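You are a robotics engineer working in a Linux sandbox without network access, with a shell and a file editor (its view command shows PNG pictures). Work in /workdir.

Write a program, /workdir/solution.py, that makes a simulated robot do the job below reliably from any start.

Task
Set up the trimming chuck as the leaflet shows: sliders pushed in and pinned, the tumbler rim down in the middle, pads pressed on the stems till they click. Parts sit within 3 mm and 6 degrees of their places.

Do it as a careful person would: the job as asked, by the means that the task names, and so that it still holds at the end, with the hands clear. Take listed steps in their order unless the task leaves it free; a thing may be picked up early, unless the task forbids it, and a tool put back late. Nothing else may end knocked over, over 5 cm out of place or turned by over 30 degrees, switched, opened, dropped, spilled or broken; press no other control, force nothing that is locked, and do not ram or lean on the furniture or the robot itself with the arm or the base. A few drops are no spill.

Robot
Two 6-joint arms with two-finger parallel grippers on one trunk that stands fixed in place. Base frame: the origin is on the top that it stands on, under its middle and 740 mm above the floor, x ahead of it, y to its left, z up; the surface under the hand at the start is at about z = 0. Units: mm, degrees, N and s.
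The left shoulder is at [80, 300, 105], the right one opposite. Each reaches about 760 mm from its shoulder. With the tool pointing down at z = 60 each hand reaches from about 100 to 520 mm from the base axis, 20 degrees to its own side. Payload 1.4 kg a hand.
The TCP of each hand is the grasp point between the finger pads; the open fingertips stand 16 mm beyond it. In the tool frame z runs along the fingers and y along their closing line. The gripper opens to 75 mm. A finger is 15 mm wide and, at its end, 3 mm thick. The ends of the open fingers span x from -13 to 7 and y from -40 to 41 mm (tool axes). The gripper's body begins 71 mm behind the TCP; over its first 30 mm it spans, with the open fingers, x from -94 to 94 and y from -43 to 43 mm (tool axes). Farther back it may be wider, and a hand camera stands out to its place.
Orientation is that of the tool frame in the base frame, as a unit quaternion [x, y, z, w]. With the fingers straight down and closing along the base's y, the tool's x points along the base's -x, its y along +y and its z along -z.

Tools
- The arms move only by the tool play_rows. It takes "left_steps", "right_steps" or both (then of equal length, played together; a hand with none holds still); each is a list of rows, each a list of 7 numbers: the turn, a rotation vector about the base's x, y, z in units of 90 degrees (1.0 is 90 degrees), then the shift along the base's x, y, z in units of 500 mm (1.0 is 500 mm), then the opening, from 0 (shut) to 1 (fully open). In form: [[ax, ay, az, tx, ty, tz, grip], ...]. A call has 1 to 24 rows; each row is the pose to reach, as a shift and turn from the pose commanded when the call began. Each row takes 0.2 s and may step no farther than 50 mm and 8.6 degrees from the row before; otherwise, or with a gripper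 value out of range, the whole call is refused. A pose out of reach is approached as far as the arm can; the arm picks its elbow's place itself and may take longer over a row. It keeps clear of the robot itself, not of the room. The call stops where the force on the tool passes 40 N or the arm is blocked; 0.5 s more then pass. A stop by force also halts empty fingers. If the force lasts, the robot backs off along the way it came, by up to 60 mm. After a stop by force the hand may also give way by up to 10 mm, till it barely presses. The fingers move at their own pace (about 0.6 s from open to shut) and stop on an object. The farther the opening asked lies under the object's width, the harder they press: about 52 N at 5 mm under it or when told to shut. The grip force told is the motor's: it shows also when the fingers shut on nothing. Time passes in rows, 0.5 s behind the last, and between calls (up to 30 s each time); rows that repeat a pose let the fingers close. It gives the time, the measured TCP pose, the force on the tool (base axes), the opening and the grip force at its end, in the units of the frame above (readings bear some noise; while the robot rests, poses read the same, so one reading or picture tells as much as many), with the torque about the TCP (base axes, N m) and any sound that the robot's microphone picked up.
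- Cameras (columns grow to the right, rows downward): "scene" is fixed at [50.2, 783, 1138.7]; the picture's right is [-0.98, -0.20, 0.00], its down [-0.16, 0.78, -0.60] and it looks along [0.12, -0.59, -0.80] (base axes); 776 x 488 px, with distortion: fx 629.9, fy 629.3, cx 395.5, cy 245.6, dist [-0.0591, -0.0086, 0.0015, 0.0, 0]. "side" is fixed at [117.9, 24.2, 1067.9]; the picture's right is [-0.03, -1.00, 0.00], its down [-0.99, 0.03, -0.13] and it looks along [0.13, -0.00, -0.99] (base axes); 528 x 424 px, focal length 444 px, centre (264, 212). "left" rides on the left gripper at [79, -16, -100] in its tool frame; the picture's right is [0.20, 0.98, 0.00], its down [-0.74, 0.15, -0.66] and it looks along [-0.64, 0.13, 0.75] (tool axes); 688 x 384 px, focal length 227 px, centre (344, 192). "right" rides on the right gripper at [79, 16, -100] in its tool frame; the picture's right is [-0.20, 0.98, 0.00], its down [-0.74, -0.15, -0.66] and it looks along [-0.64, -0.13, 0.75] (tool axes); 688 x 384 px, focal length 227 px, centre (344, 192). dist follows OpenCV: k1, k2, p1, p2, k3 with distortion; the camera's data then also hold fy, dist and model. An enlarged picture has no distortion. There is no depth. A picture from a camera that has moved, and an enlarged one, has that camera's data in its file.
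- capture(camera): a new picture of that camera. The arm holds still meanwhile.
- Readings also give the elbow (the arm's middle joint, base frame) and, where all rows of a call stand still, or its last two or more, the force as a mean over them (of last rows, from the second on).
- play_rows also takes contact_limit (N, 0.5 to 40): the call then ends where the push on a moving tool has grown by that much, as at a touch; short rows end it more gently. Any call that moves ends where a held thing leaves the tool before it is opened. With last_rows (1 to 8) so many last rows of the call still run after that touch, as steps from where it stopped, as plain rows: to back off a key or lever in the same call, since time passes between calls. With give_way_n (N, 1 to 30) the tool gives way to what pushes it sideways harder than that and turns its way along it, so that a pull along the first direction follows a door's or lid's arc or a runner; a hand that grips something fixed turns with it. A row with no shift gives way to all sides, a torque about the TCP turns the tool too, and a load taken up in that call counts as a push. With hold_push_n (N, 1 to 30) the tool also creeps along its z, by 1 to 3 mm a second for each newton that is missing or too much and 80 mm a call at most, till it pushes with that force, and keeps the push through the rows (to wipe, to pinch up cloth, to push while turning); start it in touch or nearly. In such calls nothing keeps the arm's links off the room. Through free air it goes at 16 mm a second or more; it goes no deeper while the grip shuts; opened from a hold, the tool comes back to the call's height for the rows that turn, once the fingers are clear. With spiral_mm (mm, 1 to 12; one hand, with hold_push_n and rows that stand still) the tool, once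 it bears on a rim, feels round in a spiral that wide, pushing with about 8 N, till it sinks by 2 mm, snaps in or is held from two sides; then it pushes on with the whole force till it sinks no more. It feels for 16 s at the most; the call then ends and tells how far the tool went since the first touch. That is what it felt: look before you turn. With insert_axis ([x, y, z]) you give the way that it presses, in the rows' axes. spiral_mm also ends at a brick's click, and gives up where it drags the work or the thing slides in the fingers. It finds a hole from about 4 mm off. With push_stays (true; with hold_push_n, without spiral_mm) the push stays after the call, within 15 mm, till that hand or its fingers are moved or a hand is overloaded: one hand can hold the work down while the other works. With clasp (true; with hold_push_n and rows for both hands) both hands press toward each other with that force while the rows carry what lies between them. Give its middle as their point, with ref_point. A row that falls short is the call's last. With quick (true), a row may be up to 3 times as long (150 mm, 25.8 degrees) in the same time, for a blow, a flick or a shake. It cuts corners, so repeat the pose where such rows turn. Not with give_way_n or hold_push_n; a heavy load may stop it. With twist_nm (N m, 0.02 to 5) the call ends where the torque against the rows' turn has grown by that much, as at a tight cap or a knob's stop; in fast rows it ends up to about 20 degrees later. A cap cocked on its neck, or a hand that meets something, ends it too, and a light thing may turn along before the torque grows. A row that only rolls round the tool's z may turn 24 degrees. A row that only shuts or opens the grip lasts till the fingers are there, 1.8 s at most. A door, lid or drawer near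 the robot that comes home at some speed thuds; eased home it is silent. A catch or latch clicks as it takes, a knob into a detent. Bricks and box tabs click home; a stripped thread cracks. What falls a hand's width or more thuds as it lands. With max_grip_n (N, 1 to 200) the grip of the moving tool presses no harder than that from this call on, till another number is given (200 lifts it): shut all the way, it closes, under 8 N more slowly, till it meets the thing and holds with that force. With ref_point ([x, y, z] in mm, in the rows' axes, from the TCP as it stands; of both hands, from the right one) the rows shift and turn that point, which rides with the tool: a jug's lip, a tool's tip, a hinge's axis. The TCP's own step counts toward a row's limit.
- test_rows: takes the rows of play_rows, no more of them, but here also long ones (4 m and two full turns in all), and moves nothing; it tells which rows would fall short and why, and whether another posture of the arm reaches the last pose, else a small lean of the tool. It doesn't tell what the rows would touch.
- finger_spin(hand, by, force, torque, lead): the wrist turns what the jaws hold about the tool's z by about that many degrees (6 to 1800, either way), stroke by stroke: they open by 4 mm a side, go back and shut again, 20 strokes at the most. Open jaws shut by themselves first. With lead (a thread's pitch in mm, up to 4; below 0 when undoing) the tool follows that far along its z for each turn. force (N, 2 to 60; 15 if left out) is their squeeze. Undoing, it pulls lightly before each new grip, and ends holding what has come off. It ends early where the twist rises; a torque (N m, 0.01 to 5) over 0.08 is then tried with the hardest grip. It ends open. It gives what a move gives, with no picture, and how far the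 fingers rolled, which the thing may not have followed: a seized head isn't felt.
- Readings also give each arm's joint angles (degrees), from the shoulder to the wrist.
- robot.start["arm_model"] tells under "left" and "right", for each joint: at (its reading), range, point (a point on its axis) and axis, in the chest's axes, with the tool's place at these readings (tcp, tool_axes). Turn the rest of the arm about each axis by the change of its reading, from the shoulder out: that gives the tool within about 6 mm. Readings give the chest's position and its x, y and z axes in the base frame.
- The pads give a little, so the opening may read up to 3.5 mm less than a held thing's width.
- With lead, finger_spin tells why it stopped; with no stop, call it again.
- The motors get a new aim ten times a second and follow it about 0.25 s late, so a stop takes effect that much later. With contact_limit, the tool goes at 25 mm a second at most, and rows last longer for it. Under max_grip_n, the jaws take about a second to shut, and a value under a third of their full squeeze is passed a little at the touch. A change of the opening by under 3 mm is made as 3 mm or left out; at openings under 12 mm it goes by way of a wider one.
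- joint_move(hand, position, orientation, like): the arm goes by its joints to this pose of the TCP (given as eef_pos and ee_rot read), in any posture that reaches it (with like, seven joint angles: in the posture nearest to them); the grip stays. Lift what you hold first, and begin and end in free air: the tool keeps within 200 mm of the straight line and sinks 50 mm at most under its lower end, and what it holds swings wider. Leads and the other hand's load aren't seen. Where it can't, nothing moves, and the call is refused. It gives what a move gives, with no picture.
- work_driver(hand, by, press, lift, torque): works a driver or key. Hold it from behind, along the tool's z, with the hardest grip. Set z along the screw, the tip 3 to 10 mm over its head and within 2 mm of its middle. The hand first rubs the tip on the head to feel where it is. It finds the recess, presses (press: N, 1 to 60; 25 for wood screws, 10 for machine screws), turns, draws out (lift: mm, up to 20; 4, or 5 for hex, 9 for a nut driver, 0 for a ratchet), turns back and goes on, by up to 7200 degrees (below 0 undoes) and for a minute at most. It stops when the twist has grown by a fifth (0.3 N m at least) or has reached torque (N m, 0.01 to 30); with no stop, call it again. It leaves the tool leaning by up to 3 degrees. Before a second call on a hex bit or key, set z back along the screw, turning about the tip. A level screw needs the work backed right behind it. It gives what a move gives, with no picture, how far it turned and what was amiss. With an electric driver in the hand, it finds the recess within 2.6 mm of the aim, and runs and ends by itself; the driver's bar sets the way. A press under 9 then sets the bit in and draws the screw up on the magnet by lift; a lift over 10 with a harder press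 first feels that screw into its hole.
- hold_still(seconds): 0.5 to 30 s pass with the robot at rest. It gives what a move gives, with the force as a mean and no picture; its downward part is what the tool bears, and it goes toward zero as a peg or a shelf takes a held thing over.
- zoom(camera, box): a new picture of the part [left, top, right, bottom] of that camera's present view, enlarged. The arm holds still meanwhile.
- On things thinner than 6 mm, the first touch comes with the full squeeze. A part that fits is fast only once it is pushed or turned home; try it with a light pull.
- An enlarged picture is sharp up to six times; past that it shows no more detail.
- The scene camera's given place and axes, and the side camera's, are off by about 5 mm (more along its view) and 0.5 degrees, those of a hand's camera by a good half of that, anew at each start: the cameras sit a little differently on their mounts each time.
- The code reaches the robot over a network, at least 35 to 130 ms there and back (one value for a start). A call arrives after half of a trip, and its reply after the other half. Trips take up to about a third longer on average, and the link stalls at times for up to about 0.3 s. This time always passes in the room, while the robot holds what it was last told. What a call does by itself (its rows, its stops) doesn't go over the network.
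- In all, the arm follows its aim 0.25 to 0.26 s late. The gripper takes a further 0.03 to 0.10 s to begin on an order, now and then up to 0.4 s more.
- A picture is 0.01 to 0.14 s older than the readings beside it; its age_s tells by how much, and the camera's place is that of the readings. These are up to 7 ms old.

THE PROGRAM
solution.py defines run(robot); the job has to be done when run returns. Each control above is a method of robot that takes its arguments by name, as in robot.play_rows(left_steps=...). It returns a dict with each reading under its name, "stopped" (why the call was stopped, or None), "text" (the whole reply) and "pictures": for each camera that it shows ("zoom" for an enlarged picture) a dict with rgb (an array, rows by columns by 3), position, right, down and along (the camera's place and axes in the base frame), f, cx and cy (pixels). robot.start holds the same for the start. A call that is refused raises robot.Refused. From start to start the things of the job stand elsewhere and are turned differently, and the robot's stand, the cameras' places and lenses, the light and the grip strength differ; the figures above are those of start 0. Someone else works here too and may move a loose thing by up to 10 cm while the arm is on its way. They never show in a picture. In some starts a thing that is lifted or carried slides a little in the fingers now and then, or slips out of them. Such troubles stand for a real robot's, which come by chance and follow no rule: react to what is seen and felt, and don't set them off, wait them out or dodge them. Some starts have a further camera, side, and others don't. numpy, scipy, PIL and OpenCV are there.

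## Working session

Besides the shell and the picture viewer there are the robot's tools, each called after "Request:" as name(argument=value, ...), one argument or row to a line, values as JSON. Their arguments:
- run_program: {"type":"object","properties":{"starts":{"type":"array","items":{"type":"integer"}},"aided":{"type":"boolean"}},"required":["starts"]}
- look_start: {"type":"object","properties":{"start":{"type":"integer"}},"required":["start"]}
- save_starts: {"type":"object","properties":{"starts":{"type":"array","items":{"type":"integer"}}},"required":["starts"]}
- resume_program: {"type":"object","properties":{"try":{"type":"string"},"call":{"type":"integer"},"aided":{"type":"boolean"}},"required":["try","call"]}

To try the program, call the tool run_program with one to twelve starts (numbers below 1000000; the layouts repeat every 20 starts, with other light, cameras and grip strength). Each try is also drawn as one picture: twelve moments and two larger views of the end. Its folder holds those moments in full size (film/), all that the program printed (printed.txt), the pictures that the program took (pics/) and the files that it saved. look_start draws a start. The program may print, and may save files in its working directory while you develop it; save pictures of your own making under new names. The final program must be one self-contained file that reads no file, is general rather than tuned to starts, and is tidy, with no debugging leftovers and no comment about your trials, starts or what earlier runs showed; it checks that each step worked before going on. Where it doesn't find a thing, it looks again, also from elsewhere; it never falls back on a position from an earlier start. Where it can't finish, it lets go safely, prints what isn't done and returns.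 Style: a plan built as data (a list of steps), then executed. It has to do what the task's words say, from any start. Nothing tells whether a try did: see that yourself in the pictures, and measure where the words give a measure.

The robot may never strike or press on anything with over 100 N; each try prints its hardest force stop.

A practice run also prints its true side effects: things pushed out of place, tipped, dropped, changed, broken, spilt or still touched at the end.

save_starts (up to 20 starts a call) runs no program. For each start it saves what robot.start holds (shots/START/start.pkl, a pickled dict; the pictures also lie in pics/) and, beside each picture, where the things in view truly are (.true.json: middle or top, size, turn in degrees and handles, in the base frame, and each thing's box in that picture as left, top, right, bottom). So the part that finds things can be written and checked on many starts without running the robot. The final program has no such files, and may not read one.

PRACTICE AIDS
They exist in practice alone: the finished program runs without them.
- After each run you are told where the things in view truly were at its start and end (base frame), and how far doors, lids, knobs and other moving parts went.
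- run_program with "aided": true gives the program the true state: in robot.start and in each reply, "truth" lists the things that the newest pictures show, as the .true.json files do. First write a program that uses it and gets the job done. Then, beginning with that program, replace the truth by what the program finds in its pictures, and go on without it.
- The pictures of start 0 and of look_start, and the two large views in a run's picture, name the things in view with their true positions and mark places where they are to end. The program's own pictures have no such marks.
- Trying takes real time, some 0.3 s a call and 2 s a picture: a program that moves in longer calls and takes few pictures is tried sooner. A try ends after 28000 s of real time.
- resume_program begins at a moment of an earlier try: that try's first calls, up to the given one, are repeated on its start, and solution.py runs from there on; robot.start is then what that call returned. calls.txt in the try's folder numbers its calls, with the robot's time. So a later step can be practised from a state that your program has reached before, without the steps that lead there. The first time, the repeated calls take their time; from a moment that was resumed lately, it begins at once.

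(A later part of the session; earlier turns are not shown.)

```bash
cd /workdir; cat src/b_fit.py; cat exp/dbg_head.py exp/wrap.py; cat tools/cv.py tools/env.py tools/pl.py
```

```text
# ---------------------------------------------------------------- shapes

class Block:
    """A convex solid, given by its corners."""

    def __init__(self, corners):
        self.corners = np.asarray(corners, float)
        planes = ConvexHull(self.corners).equations
        self.planes = planes[np.unique(planes.round(5), axis=0, return_index=True)[1]]
        self.middle = (self.corners.min(0) + self.corners.max(0)) / 2
        self.radius = np.linalg.norm(self.corners - self.middle, axis=1).max()

    def gap(self, points):
        """A lower bound of each point's distance; below zero inside."""
        return (points @ self.planes[:, :3].T + self.planes[:, 3]).max(-1)

    def hides(self, points, eye, grown=0.0):
        """Which points the block covers, seen from the eye."""
        rays = eye - points
        share = np.clip(((self.middle - points) * rays).sum(1) / (rays * rays).sum(1), 0, 1)
        near = np.linalg.norm(points + rays * share[:, None] - self.middle, axis=1) < self.radius + 2 * abs(grown)
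        out = np.zeros(len(points), bool)
        if near.any():
            height = points[near] @ self.planes[:, :3].T + self.planes[:, 3] - grown
            rate = rays[near] @ self.planes[:, :3].T
            cross = -height / np.where(np.abs(rate) < 1e-9, 1e-9, rate)
            enter = np.where(rate <= -1e-9, cross, 0).max(1)
            leave = np.where(rate > -1e-9, cross, 1).min(1)
            out[near] = np.maximum(enter, 0) < np.minimum(leave, 1)
        return out


def box(x, y, z):
    return np.array(list(itertools.product(x, y, z)), float)


def circle(radius, z, count=24, phase=0.0):
    a = np.radians(phase) + np.arange(count) * 2 * np.pi / count
    return np.c_[radius * np.cos(a), radius * np.sin(a), np.full(count, float(z))]


def loop(corners):
    return list(zip(corners, np.roll(corners, -1, 0)))


def box_edges(corners):
    return [(corners[i], corners[i | bit]) for i in range(8) for bit in (1, 2, 4) if not i & bit]


def skin(corners, spacing):
    """Points all over the convex solid with these corners."""
    points = []
    for face in corners[ConvexHull(corners).simplices]:
        count = int(np.linalg.norm(face - np.roll(face, 1, 0), axis=1).max() / spacing) + 1
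        points += [np.array([i, j, count - i - j]) @ face / count for i in range(count + 1) for j in range(count + 1 - i)]
    points = np.vstack([corners, points])
    first = np.unique(np.floor(points / spacing), axis=0, return_index=True)[1]
    return points[np.union1d(first, np.arange(len(corners)))]


class Shape:
    """Convex blocks with the edges, drawn lines and round walls that a camera sees of them."""

    def __init__(self, blocks, edges=(), lines=(), walls=(), spacing=1.5):
        self.blocks = [Block(corners) for corners in blocks]
        self.walls = walls
        self.spacing = spacing
        points, tangents, drawn = [np.zeros((0, 3))], [np.zeros((0, 3))], []
        for is_line, group in enumerate((edges, lines)):
            for a, b in group:
                a, b = np.asarray(a, float), np.asarray(b, float)
                count = max(1, int(np.linalg.norm(b - a) / spacing))
                points.append(a + np.outer((np.arange(count) + 0.5) / count, b - a))
                tangents.append(np.tile(unit(b - a), (count, 1)))
                drawn += [is_line] * count
        self.points, self.tangents = np.vstack(points), np.vstack(tangents)
        self.drawn = np.array(drawn, bool)
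        self.corners = np.vstack([block.corners for block in self.blocks])
        self.ends = np.cumsum([len(block.corners) for block in self.blocks])
        self.middle = (self.corners.min(0) + self.corners.max(0)) / 2
        self.radius = np.linalg.norm(self.corners - self.middle, axis=1).max()

    def gap(self, points):
        return np.min([block.gap(points) for block in self.blocks], 0)

    def hides(self, points, eye, grown=0.0):
        out = np.zeros(len(points), bool)
        for block in self.blocks:
            out |= block.hides(points, eye, grown)
        return out

    def outline(self, eye):
        """Points on all edges and on the limbs of the round walls, their tangents, and which are drawn lines."""
        points, tangents = [self.points], [self.tangents]
        out, bearing = max(math.hypot(eye[0], eye[1]), 1e-6), math.atan2(eye[1], eye[0])
        for r0, z0, r1, z1 in self.walls:
            cosine = (r0 + (r1 - r0) * (eye[2] - z0) / (z1 - z0)) / out
            if abs(cosine) < 0.98:
                count = max(2, int(abs(z1 - z0) / self.spacing * 1.5))
                for a in (bearing - math.acos(cosine), bearing + math.acos(cosine)):
                    low = np.array([r0 * math.cos(a), r0 * math.sin(a), z0])
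                    high = np.array([r1 * math.cos(a), r1 * math.sin(a), z1])
                    points.append(low + np.outer((np.arange(count) + 0.5) / count, high - low))
                    tangents.append(np.tile(unit(high - low), (count, 1)))
        points = np.vstack(points)
        return points, np.vstack(tangents), np.r_[self.drawn, np.zeros(len(points) - len(self.drawn), bool)]


def turned_shape(sections, rims, spacing=1.0):
    """A body of revolution: each section is a convex profile of (radius, z), each rim a visible circle."""
    blocks = [np.vstack([circle(r, z) for r, z in section]) for section in sections]
    edges = [edge for r, z in rims for edge in loop(circle(r, z, 48))]
    walls = [(*a, *b) for section in sections for a, b in zip(section, section[1:]) if b[1] - a[1] > 3]
    return Shape(blocks, edges, walls=walls, spacing=spacing)


# ---------------------------------------------------------------- pictures

class View:
    """A picture without distortion, its camera's pose, and the placed shapes that may stand in front."""

    def __init__(self, picture):
        self.f, self.cx, self.cy = picture["f"], picture["cx"] - 0.5, picture["cy"] - 0.5
        self.rgb = np.ascontiguousarray(picture["rgb"])
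        if picture.get("dist") is not None:
            lens = np.array([[self.f, 0, self.cx], [0, picture.get("fy", self.f), self.cy], [0, 0, 1]])
            plain = np.array([[self.f, 0, self.cx], [0, self.f, self.cy], [0, 0, 1]])
            self.rgb = cv2.undistort(self.rgb, lens, np.asarray(picture["dist"], float), None, plain)
        u, _, vt = np.linalg.svd(np.array([picture["right"], picture["down"], picture["along"]]).T)
        self.camera = pose(u @ vt, picture["position"])
        self.height, self.width = self.rgb.shape[:2]
        self.screens, self.hand = [], None
        self.cast = np.zeros(2)
        self.layers = {}

    def behind(self, *screens):
        """The same picture with other things in front."""
        view = copy.copy(self)
        view.screens = list(screens)
        return view

    def around(self, point, radius, size):
        """A small square view, as if the camera were turned to a point and showed so many mm round it."""
        small = copy.copy(self)
        sight = point - self.camera[:3, 3]
        small.camera = pose(onto(self.camera[:3, 2], sight) @ self.camera[:3, :3], self.camera[:3, 3])
        small.f, small.cx, small.cy = size / 2 * np.linalg.norm(sight) / radius, (size - 1) / 2, (size - 1) / 2
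        small.width, small.height, small.layers = size, size, {}
        pixels = self.project(small.camera[:3, 3] + small.rays(np.dstack(np.meshgrid(np.arange(size), np.arange(size)))))
        small.rgb, small.valid = sample(self.smooth() if self.f > 1.5 * small.f else self.rgb, pixels), self.inside(pixels, 0)
        return small

    def smooth(self):
        if "smooth" not in self.layers:
            self.layers["smooth"] = cv2.GaussianBlur(self.rgb.astype(np.float32), (0, 0), 0.7)
        return self.layers["smooth"]

    def project(self, points):
        local = carry(inverse(self.camera), points)
        depth = np.maximum(local[..., 2:], 1e-3)
        return local[..., :2] / depth * self.f + (self.cx, self.cy)

    def rays(self, pixels):
        flat = (np.asarray(pixels, float) - (self.cx, self.cy)) / self.f
        return np.concatenate([flat, np.ones_like(flat[..., :1])], -1) @ self.camera[:3, :3].T

    def at_height(self, pixels, z):
        rays = self.rays(pixels)
        return self.camera[:3, 3] + rays * ((z - self.camera[2, 3]) / np.minimum(rays[..., 2:], -1e-3))

    def inside(self, pixels, border=2):
        return ((pixels >= border) & (pixels < (self.width - 1 - border, self.height - 1 - border))).all(-1)

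    def shows(self, points, border=2):
        """Which points lie in the picture with nothing known in front of them."""
        seen = self.inside(self.project(points), border)
        for shape, at, grown in self.screens:
            back = inverse(at)
            seen[seen] = ~shape.hides(carry(back, points[seen]), carry(back, self.camera[:3, 3]), grown)
        return seen

    def silhouette(self, shape, at):
        mask = np.zeros((self.height, self.width), np.uint8)
        pixels = (np.clip(self.project(carry(at, shape.corners)), -4000, 4000) * 4).astype(np.int32)
        for corners in np.split(pixels, shape.ends[:-1]):
            cv2.fillConvexPoly(mask, cv2.convexHull(corners), 1, shift=2)
        return mask


def sample(image, pixels):
    flat = np.ascontiguousarray(pixels.reshape(len(pixels), -1, 2), np.float32)
    values = cv2.remap(image, flat, None, cv2.INTER_LINEAR, borderMode=cv2.BORDER_REPLICATE)
    return values.reshape(pixels.shape[:-1] + image.shape[2:])


# ---------------------------------------------------------------- fitting shapes to edges

def seen_outline(shape, at, view):
    """The part of a shape's outline that a view shows, in the shape's own frame."""
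    eye = carry(inverse(at), view.camera[:3, 3])
    points, tangents, drawn = shape.outline(eye)
    seen = view.shows(carry(at, points), 4)
    seen[seen] = ~shape.hides(points[seen], eye, -0.12)
    return points[seen], tangents[seen], drawn[seen]


def find_edges(view, points, tangents, drawn, reach):
    """Looks across each model edge for edges in the picture: gives pixel, normal, and the best offsets and strengths."""
    pixels = view.project(points)
    along = view.project(points + 0.1 * tangents) - pixels
    along /= np.maximum(np.linalg.norm(along, axis=1, keepdims=True), 1e-9)
    normals = np.c_[-along[:, 1], along[:, 0]]
    steps = np.arange(-int(reach) - 3, int(reach) + 4)
    grid = (pixels[:, None, None] + normals[:, None, None] * steps[None, :, None, None]
            + along[:, None, None] * np.array([-2.0, -1, 0, 1, 2])[None, None, :, None])
    profile = sample(view.smooth(), grid).mean(2)
    light = 60 + profile.mean((1, 2))[:, None]
    step = np.linalg.norm(profile[:, 3:-1] - profile[:, 1:-3], axis=2)
    grey = profile.mean(2)
    line = np.maximum(grey[:, 4:] + grey[:, :-4] - 2 * grey[:, 2:-2], 0)
    response = np.where(drawn[:, None], line, step) * 120 / light
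    before, middle, after = response[:, :-2], response[:, 1:-1], response[:, 2:]
    peaks = np.where((middle >= before) & (middle > after), middle, 0)
    offsets = steps[3:-3] + 0.5 * (before - after) / np.minimum(before + after - 2 * middle, -1e-6)
    best = np.argsort(-peaks, axis=1)[:, :3]
    return pixels, normals, np.take_along_axis(offsets, best, 1), np.take_along_axis(peaks, best, 1)


def moved(at, step, pivot):
    """A pose after a turn step[:3] about the pivot and a shift step[3:]."""
    rotation = turn(step[:3])
    return pose(rotation @ at[:3, :3], pivot + rotation @ (at[:3, 3] - pivot) + step[3:])


def belief(degrees, mm, axes=None):
    """Information matrix of a pose whose turns and shifts along the given axes are known so well."""
    spread = np.r_[np.radians(np.broadcast_to(degrees, 3)), np.broadcast_to(mm, 3)]
    frame = np.kron(np.eye(2), np.eye(3) if axes is None else axes)
    return frame @ np.diag(spread ** -2.0) @ frame.T


class Fit:
    """A fitted pose, the share of its outline that the pictures confirm, and how well they fix it."""

    def __init__(self, at, support=0.0, count=0, information=None):
        self.at, self.support, self.count, self.information = at, support, count, information


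def edge_terms(view, points, normals, pivot):
    """Change of each point's pixel along its normal for a turn about the pivot and a shift."""
    local = carry(inverse(view.camera), points)
    pull = np.c_[normals, -(normals * local[:, :2]).sum(1) / local[:, 2]] * (view.f / local[:, 2:])
    pull = pull @ view.camera[:3, :3].T
    return np.c_[np.cross(points - pivot, pull), pull]


def fit_edges(shape, at, views, prior, reaches, pivot=None, expected=None):
    """Moves a shape till its outline lies on the pictures' edges; reaches are the search widths in pixels."""
    expected = at if expected is None else expected
    anchor = carry(inverse(at), carry(at, shape.middle) if pivot is None else pivot)
    result = Fit(at)
    for reach in reaches:
        found = []
        for view in views:
            points, tangents, drawn = seen_outline(shape, at, view)
            if len(points) >= 5:
                found.append((view, points, *find_edges(view, carry(at, points), tangents @ at[:3, :3].T, drawn, reach)))
        if not found:
            return Fit(at)
        for width in reach * np.array([0.8, 0.6, 0.45, 0.35, 0.35]):
            centre = carry(at, anchor)
            information, pull, confirmed = np.zeros((6, 6)), np.zeros(6), []
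            for view, points, pixels, normals, offsets, strengths in found:
                placed = carry(at, points)
                misses = offsets - ((view.project(placed) - pixels) * normals).sum(1)[:, None]
                trust = strengths ** 2 / (strengths ** 2 + 100) / (1 + (misses / width) ** 2) ** 2
                pick = trust.argmax(1)[:, None]
                miss, weight, strength = (np.take_along_axis(a, pick, 1)[:, 0] for a in (misses, trust, strengths))
                terms = edge_terms(view, placed, normals, centre)
                weight = weight / (1.0 + width ** 2)
                information += (terms * weight[:, None]).T @ terms
                pull += terms.T @ (weight * miss)
                confirmed.append((np.abs(miss) < max(1.0, view.f / 700)) & (strength > 5))
            drift = np.r_[turn_vector(at[:3, :3] @ expected[:3, :3].T), centre - carry(expected, anchor)]
            at = moved(at, np.linalg.solve(information + prior, pull - prior @ drift), centre)
        confirmed = np.concatenate(confirmed)
        result = Fit(at, confirmed.mean(), int(confirmed.sum()), information)
    return result


# ---------------------------------------------------------------- searching pictures

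def in_batches(score, poses, points):
    """Scores for many poses of a set of points."""
    poses = np.asarray(poses)
    return np.concatenate([score(points @ batch[:, :3, :3].transpose(0, 2, 1) + batch[:, None, :3, 3])
                           for batch in np.array_split(poses, len(poses) // 500 + 1)])


def shade_match(view, shaded, poses):
    """How well light and dark in the picture go with those of shaded points at each of the poses."""
    points, shades = shaded
    if "shades" not in view.layers:
        grey = np.log(cv2.GaussianBlur(view.rgb.mean(2, dtype=np.float32), (0, 0), 2) + 20)
        free = 1 - np.max([view.silhouette(shape, at) for shape, at, _ in view.screens], 0)
        view.layers["shades"] = np.dstack([grey, np.pad(free[2:-2, 2:-2], 2)]).astype(np.float32)

    def score(placed):
        grey, free = np.moveaxis(sample(view.layers["shades"], view.project(placed)), -1, 0)
        count = free.sum(1, keepdims=True) + 1e-3
        a, b = (free * (v - (v * free).sum(1, keepdims=True) / count) for v in (grey, shades))
        return (a * b).sum(1) / np.sqrt(((a * a).sum(1) + 0.02 * count[:, 0]) * (b * b).sum(1) + 1) * free.mean(1) ** 0.5

    return in_batches(score, poses, points)


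def edge_match(view, shape, poses):
    """How strong the picture's edges are along a shape's edges at each of some poses that differ little."""
    grey = cv2.GaussianBlur(np.log(view.rgb.mean(2, dtype=np.float32) + 20), (0, 0), 2)
    slopes = np.dstack(np.gradient(grey)[::-1])
    points, tangents = shape.points[::3], shape.tangents[::3]
    along = view.project(carry(poses[0], points + 0.1 * tangents)) - view.project(carry(poses[0], points))
    normals = np.c_[-along[:, 1], along[:, 0]] / np.linalg.norm(along, axis=1, keepdims=True)

    def score(placed):
        pixels = view.project(placed)
        strength = abs((sample(slopes, pixels) * normals).sum(-1)) * view.inside(pixels)
        return (strength / (strength + 0.02)).mean(1)

    return in_batches(score, poses, points)


def climb(score, at, pivot, degrees, mm):
    """The best-scoring pose near a first guess, by drawing poses in ever narrower clouds."""
    chance = np.random.default_rng(0)
    spread = np.r_[np.radians(np.broadcast_to(degrees, 3)), np.broadcast_to(mm, 3)]
    mean, cloud = np.zeros(6), np.eye(6)
    for _ in range(8):
        steps = chance.multivariate_normal(mean, cloud, 200)
        scores = score([moved(at, step * spread, pivot) for step in steps]) - 0.002 * (steps ** 2).sum(1)
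        best = steps[np.argsort(-scores)[:20]]
        mean, cloud = best.mean(0), 1.4 * np.cov(best.T) + 0.002 * np.eye(6)
    return moved(at, mean * spread, pivot)


def flat_poses(xs, ys, yaws):
    return [pose(rotation, (x, y, 0)) for rotation in (about(Z, yaw) for yaw in yaws) for x in xs for y in ys]
import pickle,time,sys,os
np.set_printoptions(precision=2,suppress=True,linewidth=200)
LOG=[]
CALLS=[]
class Spy:
    def __init__(s,r): s.r=r; s.start=r.start; s.Refused=r.Refused; s.n=0
    def __getattr__(s,name):
        f=getattr(s.r,name)
        def g(**k):
            s.n+=1
            r=f(**k); CALLS.append((s.n,name,{a:b for a,b in k.items() if 'steps' not in a},{a:b for a,b in r.items() if a!='pictures'})); return r
        return g
def dump_log():
    out=[]
    for l in LOG:
        l=dict(l)
        if 'views' in l: l['views']=[dict(jpg=cv2.imencode('.png',v.rgb)[1],f=v.f,cx=v.cx,cy=v.cy,camera=v.camera,cast=v.cast) for v in l['views']]
        if 'fit' in l: l['fit']=vars(l['fit'])
        if 'reply' in l: l['reply']={k:v for k,v in l['reply'].items() if k!='pictures'}
        out.append(l)
    pickle.dump(out,open('log.pkl','wb')); pickle.dump(CALLS,open('calls.pkl','wb'))
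class Pk(pickle.Pickler):
    def persistent_id(s,o):
        if isinstance(o,Spy): return 'robot'
        if isinstance(o,Kind): return 'K'+o.name
        if isinstance(o,Shape):
            for k in KINDS:
                if o is k.shape: return 'S'+k.name
        if isinstance(o,dict) and ('smooth' in o or 'shades' in o): return 'layers'
        if isinstance(o,dict) and 'time_s' in o: return 'reply'
    def reducer_override(s,o):
        if type(o).__module__=='<run_path>' and not isinstance(o,type): return (dict,(),) if False else NotImplemented
        return NotImplemented
def checkpoint(cell,name):
    import types; m=types.ModuleType('<run_path>'); m.__dict__.update(globals()); sys.modules[Cell.__module__]=m
    Pk(open('ck_%s.pkl'%name,'wb')).dump(cell); print('CK',name,cell.robot.n,'t=%.0f cpu=%.0f'%(max(a.reply['time_s'] for a in cell.arms),time.process_time()))
def restore(robot):
    f='/workdir/resume.txt'
    if robot.start['time_s']<1: return None
    import types; m=types.ModuleType('<run_path>'); m.__dict__.update(globals()); sys.modules[Cell.__module__]=m
    class Up(pickle.Unpickler):
        def persistent_load(s,p):
            if p=='robot': return robot
            if p=='layers': return {}
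            if p=='reply': return robot.start
            k=[k for k in KINDS if k.name==p[1:]][0]; return k if p[0]=='K' else k.shape
    path,n=open(f).read().split(); robot.n=int(n)
    return Up(open('/workdir/'+path,'rb')).load()
_out=None
def print(*a,**k):
    global _out
    import builtins
    if _out is None: _out=open('out.txt','w')
    builtins.print(*a,**k,file=_out,flush=True)
    if a and isinstance(a[0],str) and not a[0].startswith((' ','CK','fing')): builtins.print(*a,**k)
_run=run
def run(robot):
    try: _run(Spy(robot))
    finally: dump_log(); print('  cpu',time.process_time())
# cv.py RUN first last [scale] : close views with fitted outlines (by look index); w = wide
exec(open('tools/env.py').read())
lg=[l for l in load(sys.argv[1]) if 'views' in l]; K={k.name:k for k in KINDS}
idx=eval('np.r_[%s]'%sys.argv[2]); wide='w' in sys.argv[3:]; plain='p' in sys.argv[3:]; ims=[]
for i in idx:
    if i>=len(lg): break
    l=lg[i]; v=l['views'][0 if wide else -1]
    items=[(K[n].shape,at) for n,at in l.get('fitted',[])]+([(K[n].shape,at) for n,at,*_ in l['parts']] if wide else [])
    if 'f' in sys.argv[3:]: items.append((FIXTURE,HERE))
    im=overlay(v,[] if plain else items,label='%d #%d %s reg %.2f'%(i,l['n'],l['side'][0],l['fit']['support']),gain=1.3)
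    ims.append(cv2.resize(im,(688,384),interpolation=cv2.INTER_AREA))
print(len(lg),v.rgb.shape); grid(ims,3 if len(ims)>4 else 2,'v/a.png',.8 if len(ims)>4 else 1)
import glob,time,json,sys,os
LOG=[]
for f in sorted(glob.glob('/workdir/src/*.py')): exec(compile(open(f).read(),f,'exec'))
exec(open('/workdir/tools/dbg.py').read())
def rd(r,s): return pose(Rotation.from_quat(r[s+'_ee_rot']).as_matrix(),r[s+'_eef_pos'])
def mkview(d):
    v=View.__new__(View); v.rgb=cv2.imdecode(d['jpg'],1); v.f,v.cx,v.cy,v.camera=d['f'],d['cx'],d['cy'],d['camera']
    v.height,v.width=v.rgb.shape[:2]; v.screens=[]; v.layers={}; v.cast=d.get('cast',np.zeros(2)); return v
def load(run):
    lg=pickle.load(open(glob.glob(f'/workdir/runs/{run}*/log.pkl')[0],'rb'))
    for l in lg:
        if 'views' in l:
            l['views']=[mkview(d) for d in l['views']]
            if 'tool' in l:
                for v in l['views']: v.screens=[(hand_shape(round(l.get('width',75))),l['tool'],1.0)]
    return lg
def loadck(path):
    import types; m=types.ModuleType('<run_path>'); m.__dict__.update(globals()); sys.modules['<run_path>']=m
    class FR: n=0
    class Up(pickle.Unpickler):
        def persistent_load(s,p):
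            if p=='robot': return FR()
            if p in('layers','reply'): return {}
            k=[k for k in KINDS if k.name==p[1:]][0]; return k if p[0]=='K' else k.shape
    return Up(open(glob.glob('/workdir/runs/%s*/ck_%s.pkl'%path)[0],'rb')).load()
exec(open('tools/col.py').read().split("if __name__")[0])
class FakeRobot: n=0
def part_pose(kind,c,t,lean_dir=None):
    R=about(Z,t["yaw"])
    if t['tilt']:
        if abs(t['tilt'])>60: R=about(Z,t['yaw'])@about(Y,t['tilt'])
        else:
            d=unit([c[0]*(abs(c[0])>125),c[1]*(abs(c[1])>290),0]) if abs(c[0])>125 or abs(c[1])>290 else X
            R=about(np.cross(Z,d),t['tilt'])@R
    return pose(R,c-R@kind.shape.middle)
def mkcell(s):
    r=FakeRobot(); r.start=pickle.load(open(f'shots/{s}/start.pkl','rb')); cell=Fitter(r); cell.wary=False
    T=truth(s); pc=np.array([t for n,c,t in T if n=='plate'][0]['centre'])*[1,1,0]
    for a in cell.arms: a.calibration.restart(pose(None,-pc)); a.calibration.sightings=[1]; a.q=PARKED[a.side]
    n,c,t=([x for x in T if x[0]=='leaflet']+[(0,np.array([270,0,0]),dict(yaw=-90))])[0]; R=about(Z,t['yaw']+90); cell.leaflet=pose(R,c*[1,1,0]-R@[96,0,0])
    cell.parts=[Part(k,part_pose(k,c,t),.9,[]) for k in KINDS for n,c,t in T if n==k.name]
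    cell.search=lambda *a:0
    return cell
def playout(cell,kinds=None):
    out=[]
    for k in kinds or KINDS:
        for i in range(10):
            if not cell.free_seats(k): break
            try: g=cell.next_grasp(k)
            except Setback as e:
                out.append('FAIL(%s)'%e); cell.parts=[p for p in cell.parts if p.kind is not k]+[Part(k,a,.9,[]) for a in k.seats]
                for j,p in enumerate(cell.of_kind(k)): p.seat=j
                break
            p=g.part; j=g.goal.seat
            out.append('%s%s%s:%.0f/%.0f'%(p.kind.name[:2],j if j is not None else '[%.0f,%.0f T%.0f]'%(*g.goal.at[:2,3],angle(g.goal.at[:3,2],Z)),g.arm.side[0].upper(),g.cost,angle(g.hold.tool[:3,2],-Z)*np.sign(g.hold.tool[2,0])*-1))
            p.at=g.goal.settled; p.seat=j
    return ' '.join(out)
if __name__=='__main__':
  print([(k.name,len(k.holds)) for k in KINDS])
  for s in [int(a) for a in sys.argv[1:]]:
    cell=mkcell(s); t0=time.time(); o=playout(cell)
    print(s,'%.0fs'%(time.time()-t0),o,flush=True)
```

```bash
cd /workdir; python tools/cv.py 020 "36,43,51,57,58"; grep -v "^     " runs/020_start20/out.txt | grep -v "regard\|CK\|closed" | sed -n 18,75p | cut -c1-150
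```

```text
112 (384, 688, 3)
   gone pad [ -97.7  -228.17   21.77]
   held at [-0.41 -0.24  0.24]
   study slider [-29.55 -50.42  50.13] tilt 1 merit 0.79 first 0.79 seat 2 True [-0.63 -0.26  0.33] 0.6
   id pad new [ -99. -229.   22.] tilt 0 merit 0.87 views 1
 take slider [ 18.75 177.67  25.66] left to 1 cost 3.1 lean 0
   study slider [ 18.34 177.04  24.96] tilt 0 merit 0.84 first 0.84 
   study slider [ 18.56 177.14  25.25] tilt 0 merit 0.85 first 0.85 
 put slider None [ 45. 185.  12.] tilt 0
   study slider [ 43.95 186.74  24.88] tilt 0 merit 0.85 first 0.85 
 take slider [ 43.95 186.74  24.88] left to 1 cost 2.7 lean 0
   study slider [ 44.03 186.84  24.52] tilt 0 merit 0.83 first 0.83 
   study slider [ 44.22 186.76  24.67] tilt 0 merit 0.88 first 0.88 
 put slider 1 [-29.5  51.1  35.8] tilt 0
   held at [-0.85 -0.37 -0.65]
   study slider [-28.82  50.67  48.48] tilt 1 merit 0.83 first 0.83 seat 1 True [-0.84 -0.4  -1.32] 0.6
 take slider [-54.28 174.16  25.35] left to 0 cost 3.6 lean 0
   study slider [-53.73 173.28  24.62] tilt 0 merit 0.90 first 0.90 
   study slider [-53.55 173.36  24.72] tilt 0 merit 0.89 first 0.89 
 put slider 0 [59.   0.  35.8] tilt 0
   held at [-0.27 -0.38 -0.24]
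   study slider [58.99 -0.24 49.05] tilt 0 merit 0.85 first 0.85 seat 0 True [-0.08 -0.23 -0.75] 0.4
   id pad known [  87. -237.   22.] tilt 0 merit 0.71 views 2
 take pin [-19.8  265.48  29.12] left to 2 cost 3.8 lean 0
   study pin [-19.83 264.99  29.15] tilt 0 merit 0.91 first 0.91 
   study pin [-19.78 265.06  29.17] tilt 0 merit 0.88 first 0.88 
   id tumbler new [  7. 545.  42.] tilt 0 merit 0.20 views 1
 put pin 2 [-37.   -64.09  28.8 ] tilt 0
   held at [-0.04  0.03  0.04]
   id pin known [-37. -64.  46.] tilt 1 merit 0.51 views 1
   id pin known [-37. -62.  49.] tilt 1 merit 0.49 views 2
   study pin [-36.79 -62.35  49.07] tilt 1 merit 0.49 first 0.51 seat 2 False [-1.36 -0.59  3.77] 0.9
   id pin new [-37. -61.  52.] tilt 0 merit 0.48 views 1
  search [-30. -70.  24.] left 337 ['pin']
  search [-30.  35.  24.] left 282 ['pin']
  search [-30. -35.  24.] left 249 ['pin']
  search [   5. -210.   24.] left 248 ['pin']
   id pad known [  87. -237.   22.] tilt 0 merit 0.76 views 3
  search [-100.  105.   24.] left 213 ['pin']
  search [ -30. -105.   24.] left 178 ['pin']
   id pin known [-40. -61.  52.] tilt 0 merit 0.86 views 1
 take pin [-39.63 -61.31  52.  ] left to 2 cost 3.5 lean 0
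   id pin known [-39. -62.  51.] tilt 0 merit 0.67 views 2
   id pin known [-37. -64.  46.] tilt 0 merit 0.48 views 3
   study pin [-36.91 -63.9   45.96] tilt 0 merit 0.48 first 0.48 seat 2 True [-0.08  0.04  0.66] 0.5
   id pin new [-37. -61.  52.] tilt 0 merit 0.44 views 1
  search [-30. -70.  24.] left 337 ['pin']
   id pin new [-37. -59.  52.] tilt 0 merit 0.53 views 1
 take pin [-37.23 -58.68  52.19] left to 2 cost 3.8 lean 0
   id pin known [-37. -64.  46.] tilt 0 merit 0.54 views 2
   id pin known [-38. -69.  50.] tilt 31 merit 0.56 views 3
   study pin [-38.02 -68.6   50.09] tilt 31 merit 0.56 first 0.53 
 take pin [ 90.61 265.25  29.2 ] left to 0 cost 3.8 lean 10
   study pin [ 90.57 264.92  29.01] tilt 0 merit 0.87 first 0.87 
   study pin [ 90.94 265.02  28.57] tilt 0 merit 0.87 first 0.87 
 put pin 0 [74.   0.  28.8] tilt 0
   held at [ 0.04  0.21 -0.02]
   id pin known [74.  0. 46.] tilt 0 merit 0.69 views 1
   id pin known [74.  0. 46.] tilt 0 merit 0.65 views 2
```

View /workdir/v/a.png

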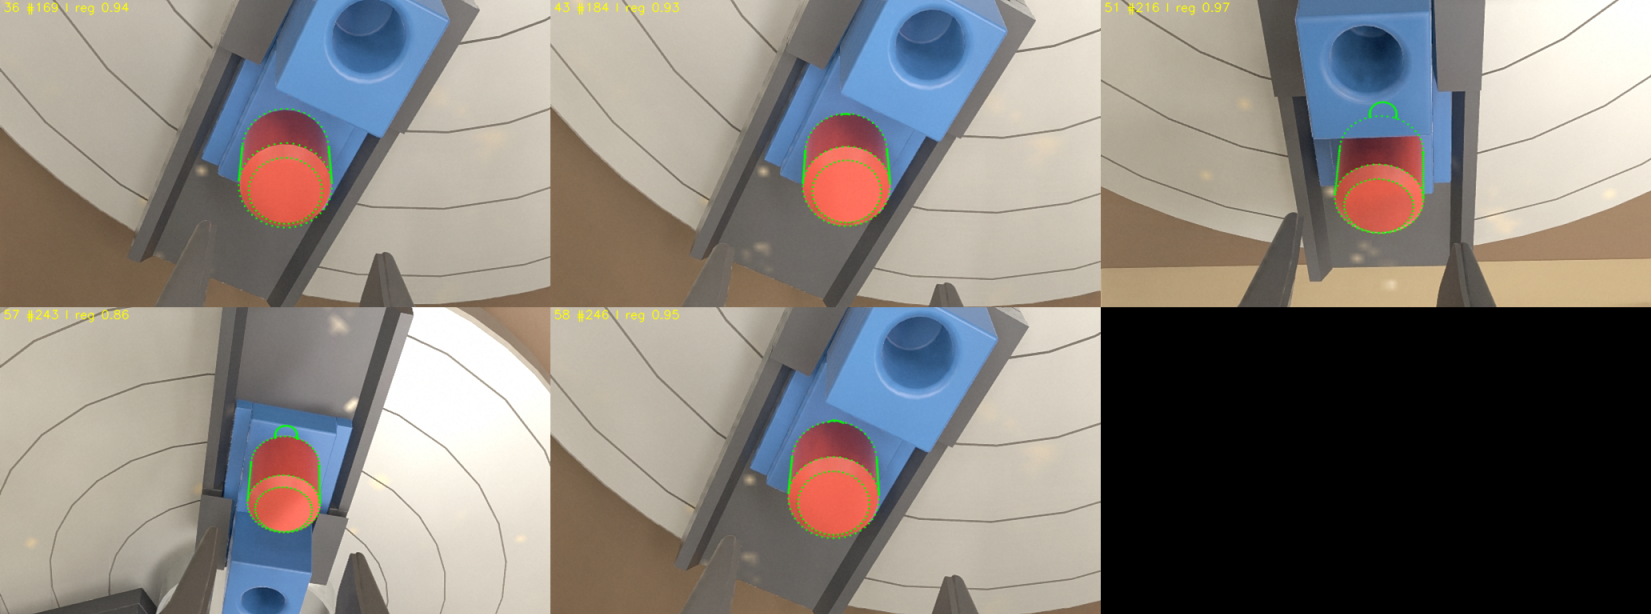

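```bash
cd /workdir; grep -n "take slider \[ 18" -B3 -A22 runs/020_start20/out.txt | cut -c1-170; grep -n "take pad" -A32 runs/020_start20/out.txt | head -60 | cut -c1-170
```

```text
30-   study slider [-29.55 -50.42  50.13] tilt 1 merit 0.79 first 0.79 seat 2 True [-0.63 -0.26  0.33] 0.6
31-   id pad new [ -99. -229.   22.] tilt 0 merit 0.87 views 1
32-CK 64 64 t=95 cpu=18
33: take slider [ 18.75 177.67  25.66] left to 1 cost 3.1 lean 0
34-   study slider [ 18.34 177.04  24.96] tilt 0 merit 0.84 first 0.84 
35-   study slider [ 18.56 177.14  25.25] tilt 0 merit 0.85 first 0.85 
36-   closed 21.2 51.9 [-0.79  0.   -1.08]
37-   regard 0.69 322 [-0.08  0.02  0.24] [-0.25  0.4   0.16] trim [ 0.48 -0.99  0.13]
38- put slider None [ 45. 185.  12.] tilt 0
39-     press 1.5 N short -1.3 [-0.12 -0.32 -1.25] [2.0, -0.2, 2.9] None
40-   study slider [ 43.95 186.74  24.88] tilt 0 merit 0.85 first 0.85 
41-CK 84 84 t=120 cpu=20
42- take slider [ 43.95 186.74  24.88] left to 1 cost 2.7 lean 0
43-   study slider [ 44.03 186.84  24.52] tilt 0 merit 0.83 first 0.83 
44-   study slider [ 44.22 186.76  24.67] tilt 0 merit 0.88 first 0.88 
45-     approach [-0.4  -0.51 -0.08] [ 0.38 -0.81  2.9  -3.32 -1.18 -1.59]
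46-   closed 21.2 52.1 [-0.37  0.   -0.08]
47-   regard 0.72 337 [ 0.4   0.02 -1.2 ] [0.26 0.08 0.24] trim [ 0.16 -0.31  0.14]
48- put slider 1 [-29.5  51.1  35.8] tilt 0
49-     approach [-0.78  0.11 -0.83] [ 0.45 -1.12  2.96 -3.06 -1.18 -1.66]
50-   regard 0.70 327 [ 0.08  0.   -0.24] [0.27 0.25 0.17] trim [-0.48 -0.31 -0.36]
51-     approach [ 0.4   0.11 -0.35] [ 0.44 -1.09  2.93 -3.07 -1.18 -1.65]
52-     slid [ 0.32  0.67 -0.59]
53-     press 5.0 N short -1.4 [-0.26 -0.77 -1.44] [-0.5, 1.4, 3.0] None
54-     press 8.0 N short -3.2 [ 1.43 -2.91  0.63] [-2.5, 3.9, 3.1] None
55-   regard 0.78 340 [-0.01  0.08  0.13] [-0.15  0.21 -0.14] trim [1.03 1.29 0.32]
233: take pad [  86.95 -236.65   22.24] right to 2 cost 3.2 lean 10
234-   study pad [  86.65 -237.32   22.44] tilt 0 merit 0.94 first 0.94 
235-   study pad [  86.93 -237.35   22.19] tilt 0 merit 0.95 first 0.95 
236-   id pad known [ 119. -320.   18.] tilt 40 merit 0.83 views 3
237-   closed 30.7 52.2 [-1.31  0.   -1.01]
238-   regard 0.60 86 [-0.41  0.2   0.42] [ 0.1   0.13 -0.02] trim [ 0.22 -0.32  0.17]
239- put pad 2 [-20.5  -35.51  91.7 ] tilt 0
240-     approach [-1.11  0.55 -1.19] [ 0.41 -2.22  5.39 -4.41 -1.25 -1.62]
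241-   regard 0.78 110 [ 0.55 -0.3  -0.81] [-0.1  -0.06  0.02] trim [ 0.26 -0.07 -0.61]
242-     approach [ 0.82  0.06 -0.9 ] [ 0.4  -2.12  5.21 -4.34 -1.24 -1.61]
243-     approach [-0.89 -0.42  0.26] [ 0.4  -2.12  5.21 -4.34 -1.24 -1.61]
244-     approach [ 0.32 -0.62  0.11] [ 0.4  -2.12  5.21 -4.34 -1.24 -1.61]
245-     slid [-0.21  0.33  1.67]
246-     press 5.0 N short -0.4 [-0.23 -0.06 -0.37] [-1.8, -2.0, 1.2] None
247-     press 14.0 N short -2.1 [-0.09  0.09 -2.11] [1.2, 1.7, 12.8] None
248-     press 20.0 N short -4.4 [-0.29  0.59 -4.38] [-2.6, -2.7, 16.5] snap
249-   regard 0.87 123 [ 0.08  0.01 -0.15] [-0.04 -0.03  0.01] trim [-0.78  0.57  0.61]
250-   held at [-0.41 -0.34 -0.11]
251-   study pad [-20.8  -35.02 101.79] tilt 0 merit 0.93 first 0.93 seat 2 True [-0.28 -0.5   0.09] 0.1
252-CK 392 392 t=558 cpu=71
253: take pad [ 119.22 -319.5    17.54] right to 0 cost 4.4 lean 20
254-   id pad known [ 121. -319.   18.] tilt 39 merit 0.73 views 3
255-   study pad [ 120.77 -319.43   17.56] tilt 39 merit 0.73 first 0.87 
256-   id pad known [ 120. -319.   18.] tilt 39 merit 0.87 views 1
257-   study pad [ 120.34 -318.53   17.92] tilt 39 merit 0.87 first 0.86 
258-   closed 30.7 52.2 [ 1.07  0.   -1.07]
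259-   regard 0.58 83 [-2.05 -0.56  3.39] [ 0.02 -6.02 -0.01] trim [-0.88 -0.49 -0.12]
260-   id tumbler new [-52. 235.  54.] tilt 0 merit 0.00 views 1
261-   regard 0.95 141 [ 2.2   0.52 -3.7 ] [ 0.02  5.26 -0.  ] trim [-0.15  1.4  -0.8 ]
262-   regard 0.97 143 [ 0.03  0.01 -0.03] [-0.04  0.    0.01] trim [0.46 1.2  0.03]
263- put pad None [  41.58 -250.     17.08] tilt 20
264-     press 1.5 N short 0.0 [-0.33 -0.83  0.  ] [1.2, 0.5, 1.6] None
265-   id pad known [  40. -252.   22.] tilt 0 merit 0.93 views 1
266-   study pad [  40.11 -251.9    22.02] tilt 0 merit 0.93 first 0.34 
267-CK 418 418 t=596 cpu=79
268: take pad [ -98.73 -229.32   21.65] left to 1 cost 4.7 lean 20
269-   study pad [ -97.67 -228.11   21.78] tilt 0 merit 0.95 first 0.95 
270-   study pad [ -97.46 -228.27   21.71] tilt 0 merit 0.95 first 0.95 
271-     approach [ 0.22 -0.04  2.79] [ 0.51  1.7  -1.46  0.97 -1.37  0.73]
272-     approach [ 0.33  0.27 -0.19] [ 0.51  1.7  -1.46  0.97 -1.37  0.73]
273-   closed 30.7 51.5 [-0.16  0.   -0.15]
274-   regard 0.63 94 [-0.1  -0.25  0.16] [ 0.06 -2.59 -0.02] trim [-0.47 -0.52  0.06]
275- put pad 1 [-20.5   35.51  91.7 ] tilt 0
276-     approach [-0.47  1.07 -1.12] [ 0.48 -1.42  3.63 -3.43 -1.32 -1.66]
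277-   regard 0.99 151 [ 0.71  0.27 -1.15] [-0.2  -0.14  0.06] trim [-0.15 -0.03 -0.19]
278-     approach [-0.45  0.79 -0.66] [ 0.47 -1.37  3.58 -3.42 -1.32 -1.66]
279-     approach [-0.93 -0.12  0.  ] [ 0.47 -1.37  3.58 -3.42 -1.32 -1.66]
280-     approach [0.57 0.42 0.18] [ 0.47 -1.37  3.58 -3.42 -1.32 -1.66]
281-     slid [ 0.06 -0.72  3.43]
282-     press 5.0 N short 0.6 [-1.11  0.19  0.57] [3.2, -1.6, 5.1] None
283-     press 14.0 N short -1.2 [-0.78 -0.19 -1.25] [-1.1, 1.8, 11.0] None
284-     press 20.0 N short -3.0 [-0.27 -0.56 -3.01] [0.3, 0.4, 17.1] snap
285-   regard 0.97 149 [ 0.02 -0.01 -0.03] [ 0.02 -0.05 -0.01] trim [0.5  0.92 0.22]
286-   held at [ 0.53 -0.3  -0.12]
287-   study pad [-21.37  36.25 101.73] tilt 1 merit 0.94 first 0.94 seat 1 True [1.16 0.45 0.03] 0.6
288-CK 451 451 t=648 cpu=81
289: take pad [  40.11 -251.9    22.02] right to 0 cost 5.2 lean 20
290-   study pad [  40.18 -251.27   21.01] tilt 0 merit 0.94 first 0.94 
291-   study pad [  40.69 -251.21   21.42] tilt 0 merit 0.96 first 0.96 
292-     approach [-2.06  0.2  -0.67] [ 0.51  0.56  1.28 -1.86 -1.37 -1.67]
```

```bash
cd /workdir; cat src/c_shapes.py; cat tools/sub.py
```

```text
# ---------------------------------------------------------------- the fixture
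# Every place below is in the fixture's frame: on the table under the plate's middle, x along a channel.

BOARD_TOP, PLATE_TOP, CHANNEL_FLOOR = 12.0, 28.0, 35.8
CHANNELS = [pose(about(Z, 120 * k)) for k in range(3)]
BOARD_HALF = np.array([139.2, 308.7])


def fixture_shape():
    board = box(BOARD_HALF[0] * np.array([-1, 1]), BOARD_HALF[1] * np.array([-1, 1]), (0, 11.8))
    racks = [box((-33, 103), (252, 278), (12, 27.8)), box((-26, 106), (-191, -159), (12, 25.8))]
    plate = np.vstack([circle(120, 12, 32), circle(120, 27, 32), circle(119, PLATE_TOP, 32)])
    blocks = [board, plate] + racks
    edges = [edge for edge in box_edges(board) if edge[0][2] > 1] + box_edges(racks[0]) + box_edges(racks[1])
    for radius, z in ((120, 27), (119, PLATE_TOP), (31.9, 39.9), (30.4, 39.9)):
        edges += loop(circle(radius, z, 64))
    lane = [box((32, 116.8), (-21, 21), (PLATE_TOP, CHANNEL_FLOOR))]
    lane_edges = [((116.8, -21, PLATE_TOP), (116.8, 21, PLATE_TOP)), ((116.8, -15.4, 35.8), (116.8, 15.4, 35.8))]
    lane_edges += loop(circle(3.5, CHANNEL_FLOOR, 12) + [74, 0, 0])
    for s in (-1, 1):
        wall = [(15.4 * s, 35.8), (18 * s, 40.4), (21 * s, 40.4), (21 * s, PLATE_TOP)]
        lane += [np.array([(x, y, z) for x in (60, 116.8) for y, z in wall]),
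                 box((32, 60), (15.4 * s, 21 * s), (35.8, 40.4)), box((32, 60), (11.8 * s, 21 * s), (40.4, 43.5))]
        lane_edges += [((60 if z > PLATE_TOP else 32, y, z), (116.8, y, z)) for y, z in wall]
        lane_edges += [((116.8, 21 * s, PLATE_TOP), (116.8, 21 * s, 40.4)), ((32, 21 * s, PLATE_TOP), (32, 21 * s, 43.5))]
        lane_edges += loop(np.array([(32, 11.8 * s, 43.5), (60, 11.8 * s, 43.5), (60, 21 * s, 43.5), (32, 21 * s, 43.5)]))
    for channel in CHANNELS:
        blocks += [carry(channel, block) for block in lane]
        edges += [carry(channel, edge) for edge in lane_edges]
    lines = [edge for radius in (50, 70, 90, 110) for edge in loop(circle(radius, 28.1, 28))]
    return Shape(blocks, edges, lines, spacing=2.9)


def plate_shades():
    """Points on and round the plate, and how light each looks."""
    points = np.vstack([circle(r, PLATE_TOP, count, 7) for r, count in
                        ((15, 6), (46, 24), (64, 36), (82, 48), (98, 48), (111, 48), (127, 48), (135, 48))])
    lanes = [carry(inverse(channel), points) for channel in CHANNELS]
    in_lane = np.any([(lane[:, 0] > 32) & (abs(lane[:, 1]) < 21) for lane in lanes], 0)
    on_board = np.hypot(points[:, 0], points[:, 1]) > 120
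    points[:, 2] = np.select([on_board, in_lane], [BOARD_TOP, CHANNEL_FLOOR], PLATE_TOP)
    return points, np.select([on_board, in_lane], [0.2, 0.0], 1.0)


def ground_under(points):
    """The height of the table, the board or the plate."""
    on_board = (abs(points[..., :2]) < BOARD_HALF).all(-1)
    return np.where(np.hypot(points[..., 0], points[..., 1]) < 120, PLATE_TOP, BOARD_TOP * on_board)


FIXTURE = fixture_shape()
PLATE_SHADES = plate_shades()
RING = Shape([np.vstack([circle(32, PLATE_TOP, 16), circle(32, 40, 16)])])
TABLE = Shape([box((-900, 900), (-1200, 1200), (-40, 0))])
CAMERA_POLE = Shape([np.vstack([circle(60, 0, 12), circle(60, 500, 12)])])
ARM_BASE = Shape([np.vstack([circle(55, 0, 12), circle(55, 150, 12)]), box((-45, 45), (-110, 110), (0, 22))])


# ---------------------------------------------------------------- the leaflet
# Its origin is the middle of the sheet's foot; the sheet leans back along x.

def on_sheet(across, up):
    return np.stack(np.broadcast_arrays(0.469 * np.asarray(up), 210.0 - across, 0.883 * np.asarray(up) + 1), -1)


DRAWINGS = [(58.5 + 101 * k, 192, 34, 0.5 if k else 0.3) for k in range(4)] + [
    (58.5, 54, 34, 0.6), (159.5, 51, 34, 0.6), (260.5, 68, 34, 0.1), (361.5, 66, 46, 0.0)]


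def leaflet_shape():
    sheet = on_sheet(np.array([0, 420, 420, 0]), [0, 0, 297, 297])
    lines = [on_sheet(np.array([8, 412]), up) for up in (8, 138.5, 269)]
    lines += [on_sheet(8 + 101 * k, [8, 269]) for k in range(5)]
    return Shape([np.vstack([sheet, sheet[:2] + [193, 0, 0]])], loop(sheet), lines, spacing=4)


def leaflet_shades():
    """Points on the sheet and on the table before it, and how light each looks."""
    across, up = (a.ravel() for a in np.meshgrid(np.arange(5, 420, 14.0), np.arange(4, 240, 14.0)))
    shades = np.ones(len(up))
    for x, y, height, shade in DRAWINGS:
        shades[np.hypot((across - x) / 46, (up - y) / height) < 1] = shade
    table = np.array(list(itertools.product((-4, -10), np.arange(-205, 210, 10.0), (0,))))
    return np.vstack([on_sheet(across, up), table]), np.r_[shades, np.full(len(table), 0.5)]


LEAFLET = leaflet_shape()
LEAFLET_SHADES = leaflet_shades()


# ---------------------------------------------------------------- the hand, in its tool frame

FULL_OPENING, FINGERTIP = 75.0, 16.3
FINGER_SECTIONS = [(FINGERTIP, -4.4, 0, 2.7), (-11, -29, 0.8, 7.6), (-40, -58, 2.4, 20), (-54, -95, 3, 28), (-70, -95, 3, 30)]
FINGER = [np.vstack([box((back, 7), (inner, outer), (z,)) for z, back, inner, outer in pair])
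          for pair in zip(FINGER_SECTIONS, FINGER_SECTIONS[1:])]
PALM = [box((-95, 8), (-48, 48), (-108, -70)), np.vstack([circle(32, z, 8) - [44, 0, 0] for z in (-108, -150)])]


def on_both_fingers(points, opening):
    points = np.asarray(points, float) + [0, opening / 2, 0]
    return [points, points * [1, -1, 1]]


@functools.lru_cache(None)
def hand_shape(opening):
    return Shape([block for section in FINGER for block in on_both_fingers(section, opening)] + PALM)


def open_fingers():
    """The outline that a hand's camera sees of its fully open fingers."""
    outline = [(7, 22.97, -48), (7, 7.63, -11.1), (7, 2.72, FINGERTIP), (7, 0, FINGERTIP), (-4.4, 0, FINGERTIP),
               (-19, 0.11, 0), (-39.4, 1.62, -22), (-57.9, 3.0, -40)]
    edges = [edge for finger in on_both_fingers(outline, FULL_OPENING) for edge in zip(finger, finger[1:])]
    return Shape([box((-1, 1), (-1, 1), (200, 201))], edges, spacing=0.75)


OPEN_FINGERS = open_fingers()
FINGER_SKIN = np.vstack([skin(section, 3.5 if k == 0 else 8) for k, section in enumerate(FINGER)])
PALM_SKIN = np.vstack([skin(block, 12) for block in PALM])
CAMERA_SKIN = np.vstack([skin(box((66, 99), (-31, 0), (-124, -90)), 12), np.linspace((-15, 0, -135), (70, -16, -115), 8)])


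@functools.lru_cache(None)
def hand_skin(side, opening):
    """Points all over a hand, and the room that each needs round it."""
    camera = CAMERA_SKIN * [1, 1 if side == "left" else -1, 1]
    points = np.vstack(on_both_fingers(FINGER_SKIN, opening) + [PALM_SKIN, camera])
    return points, np.interp(points[:, 2], [-70, -11, FINGERTIP], [7, 2.5, 1])
def sub(f,a,b):
    f='/workdir/'+f; s=open(f).read(); assert s.count(a)==1,(f,a[:60],s.count(a)); open(f,'w').write(s.replace(a,b))
```

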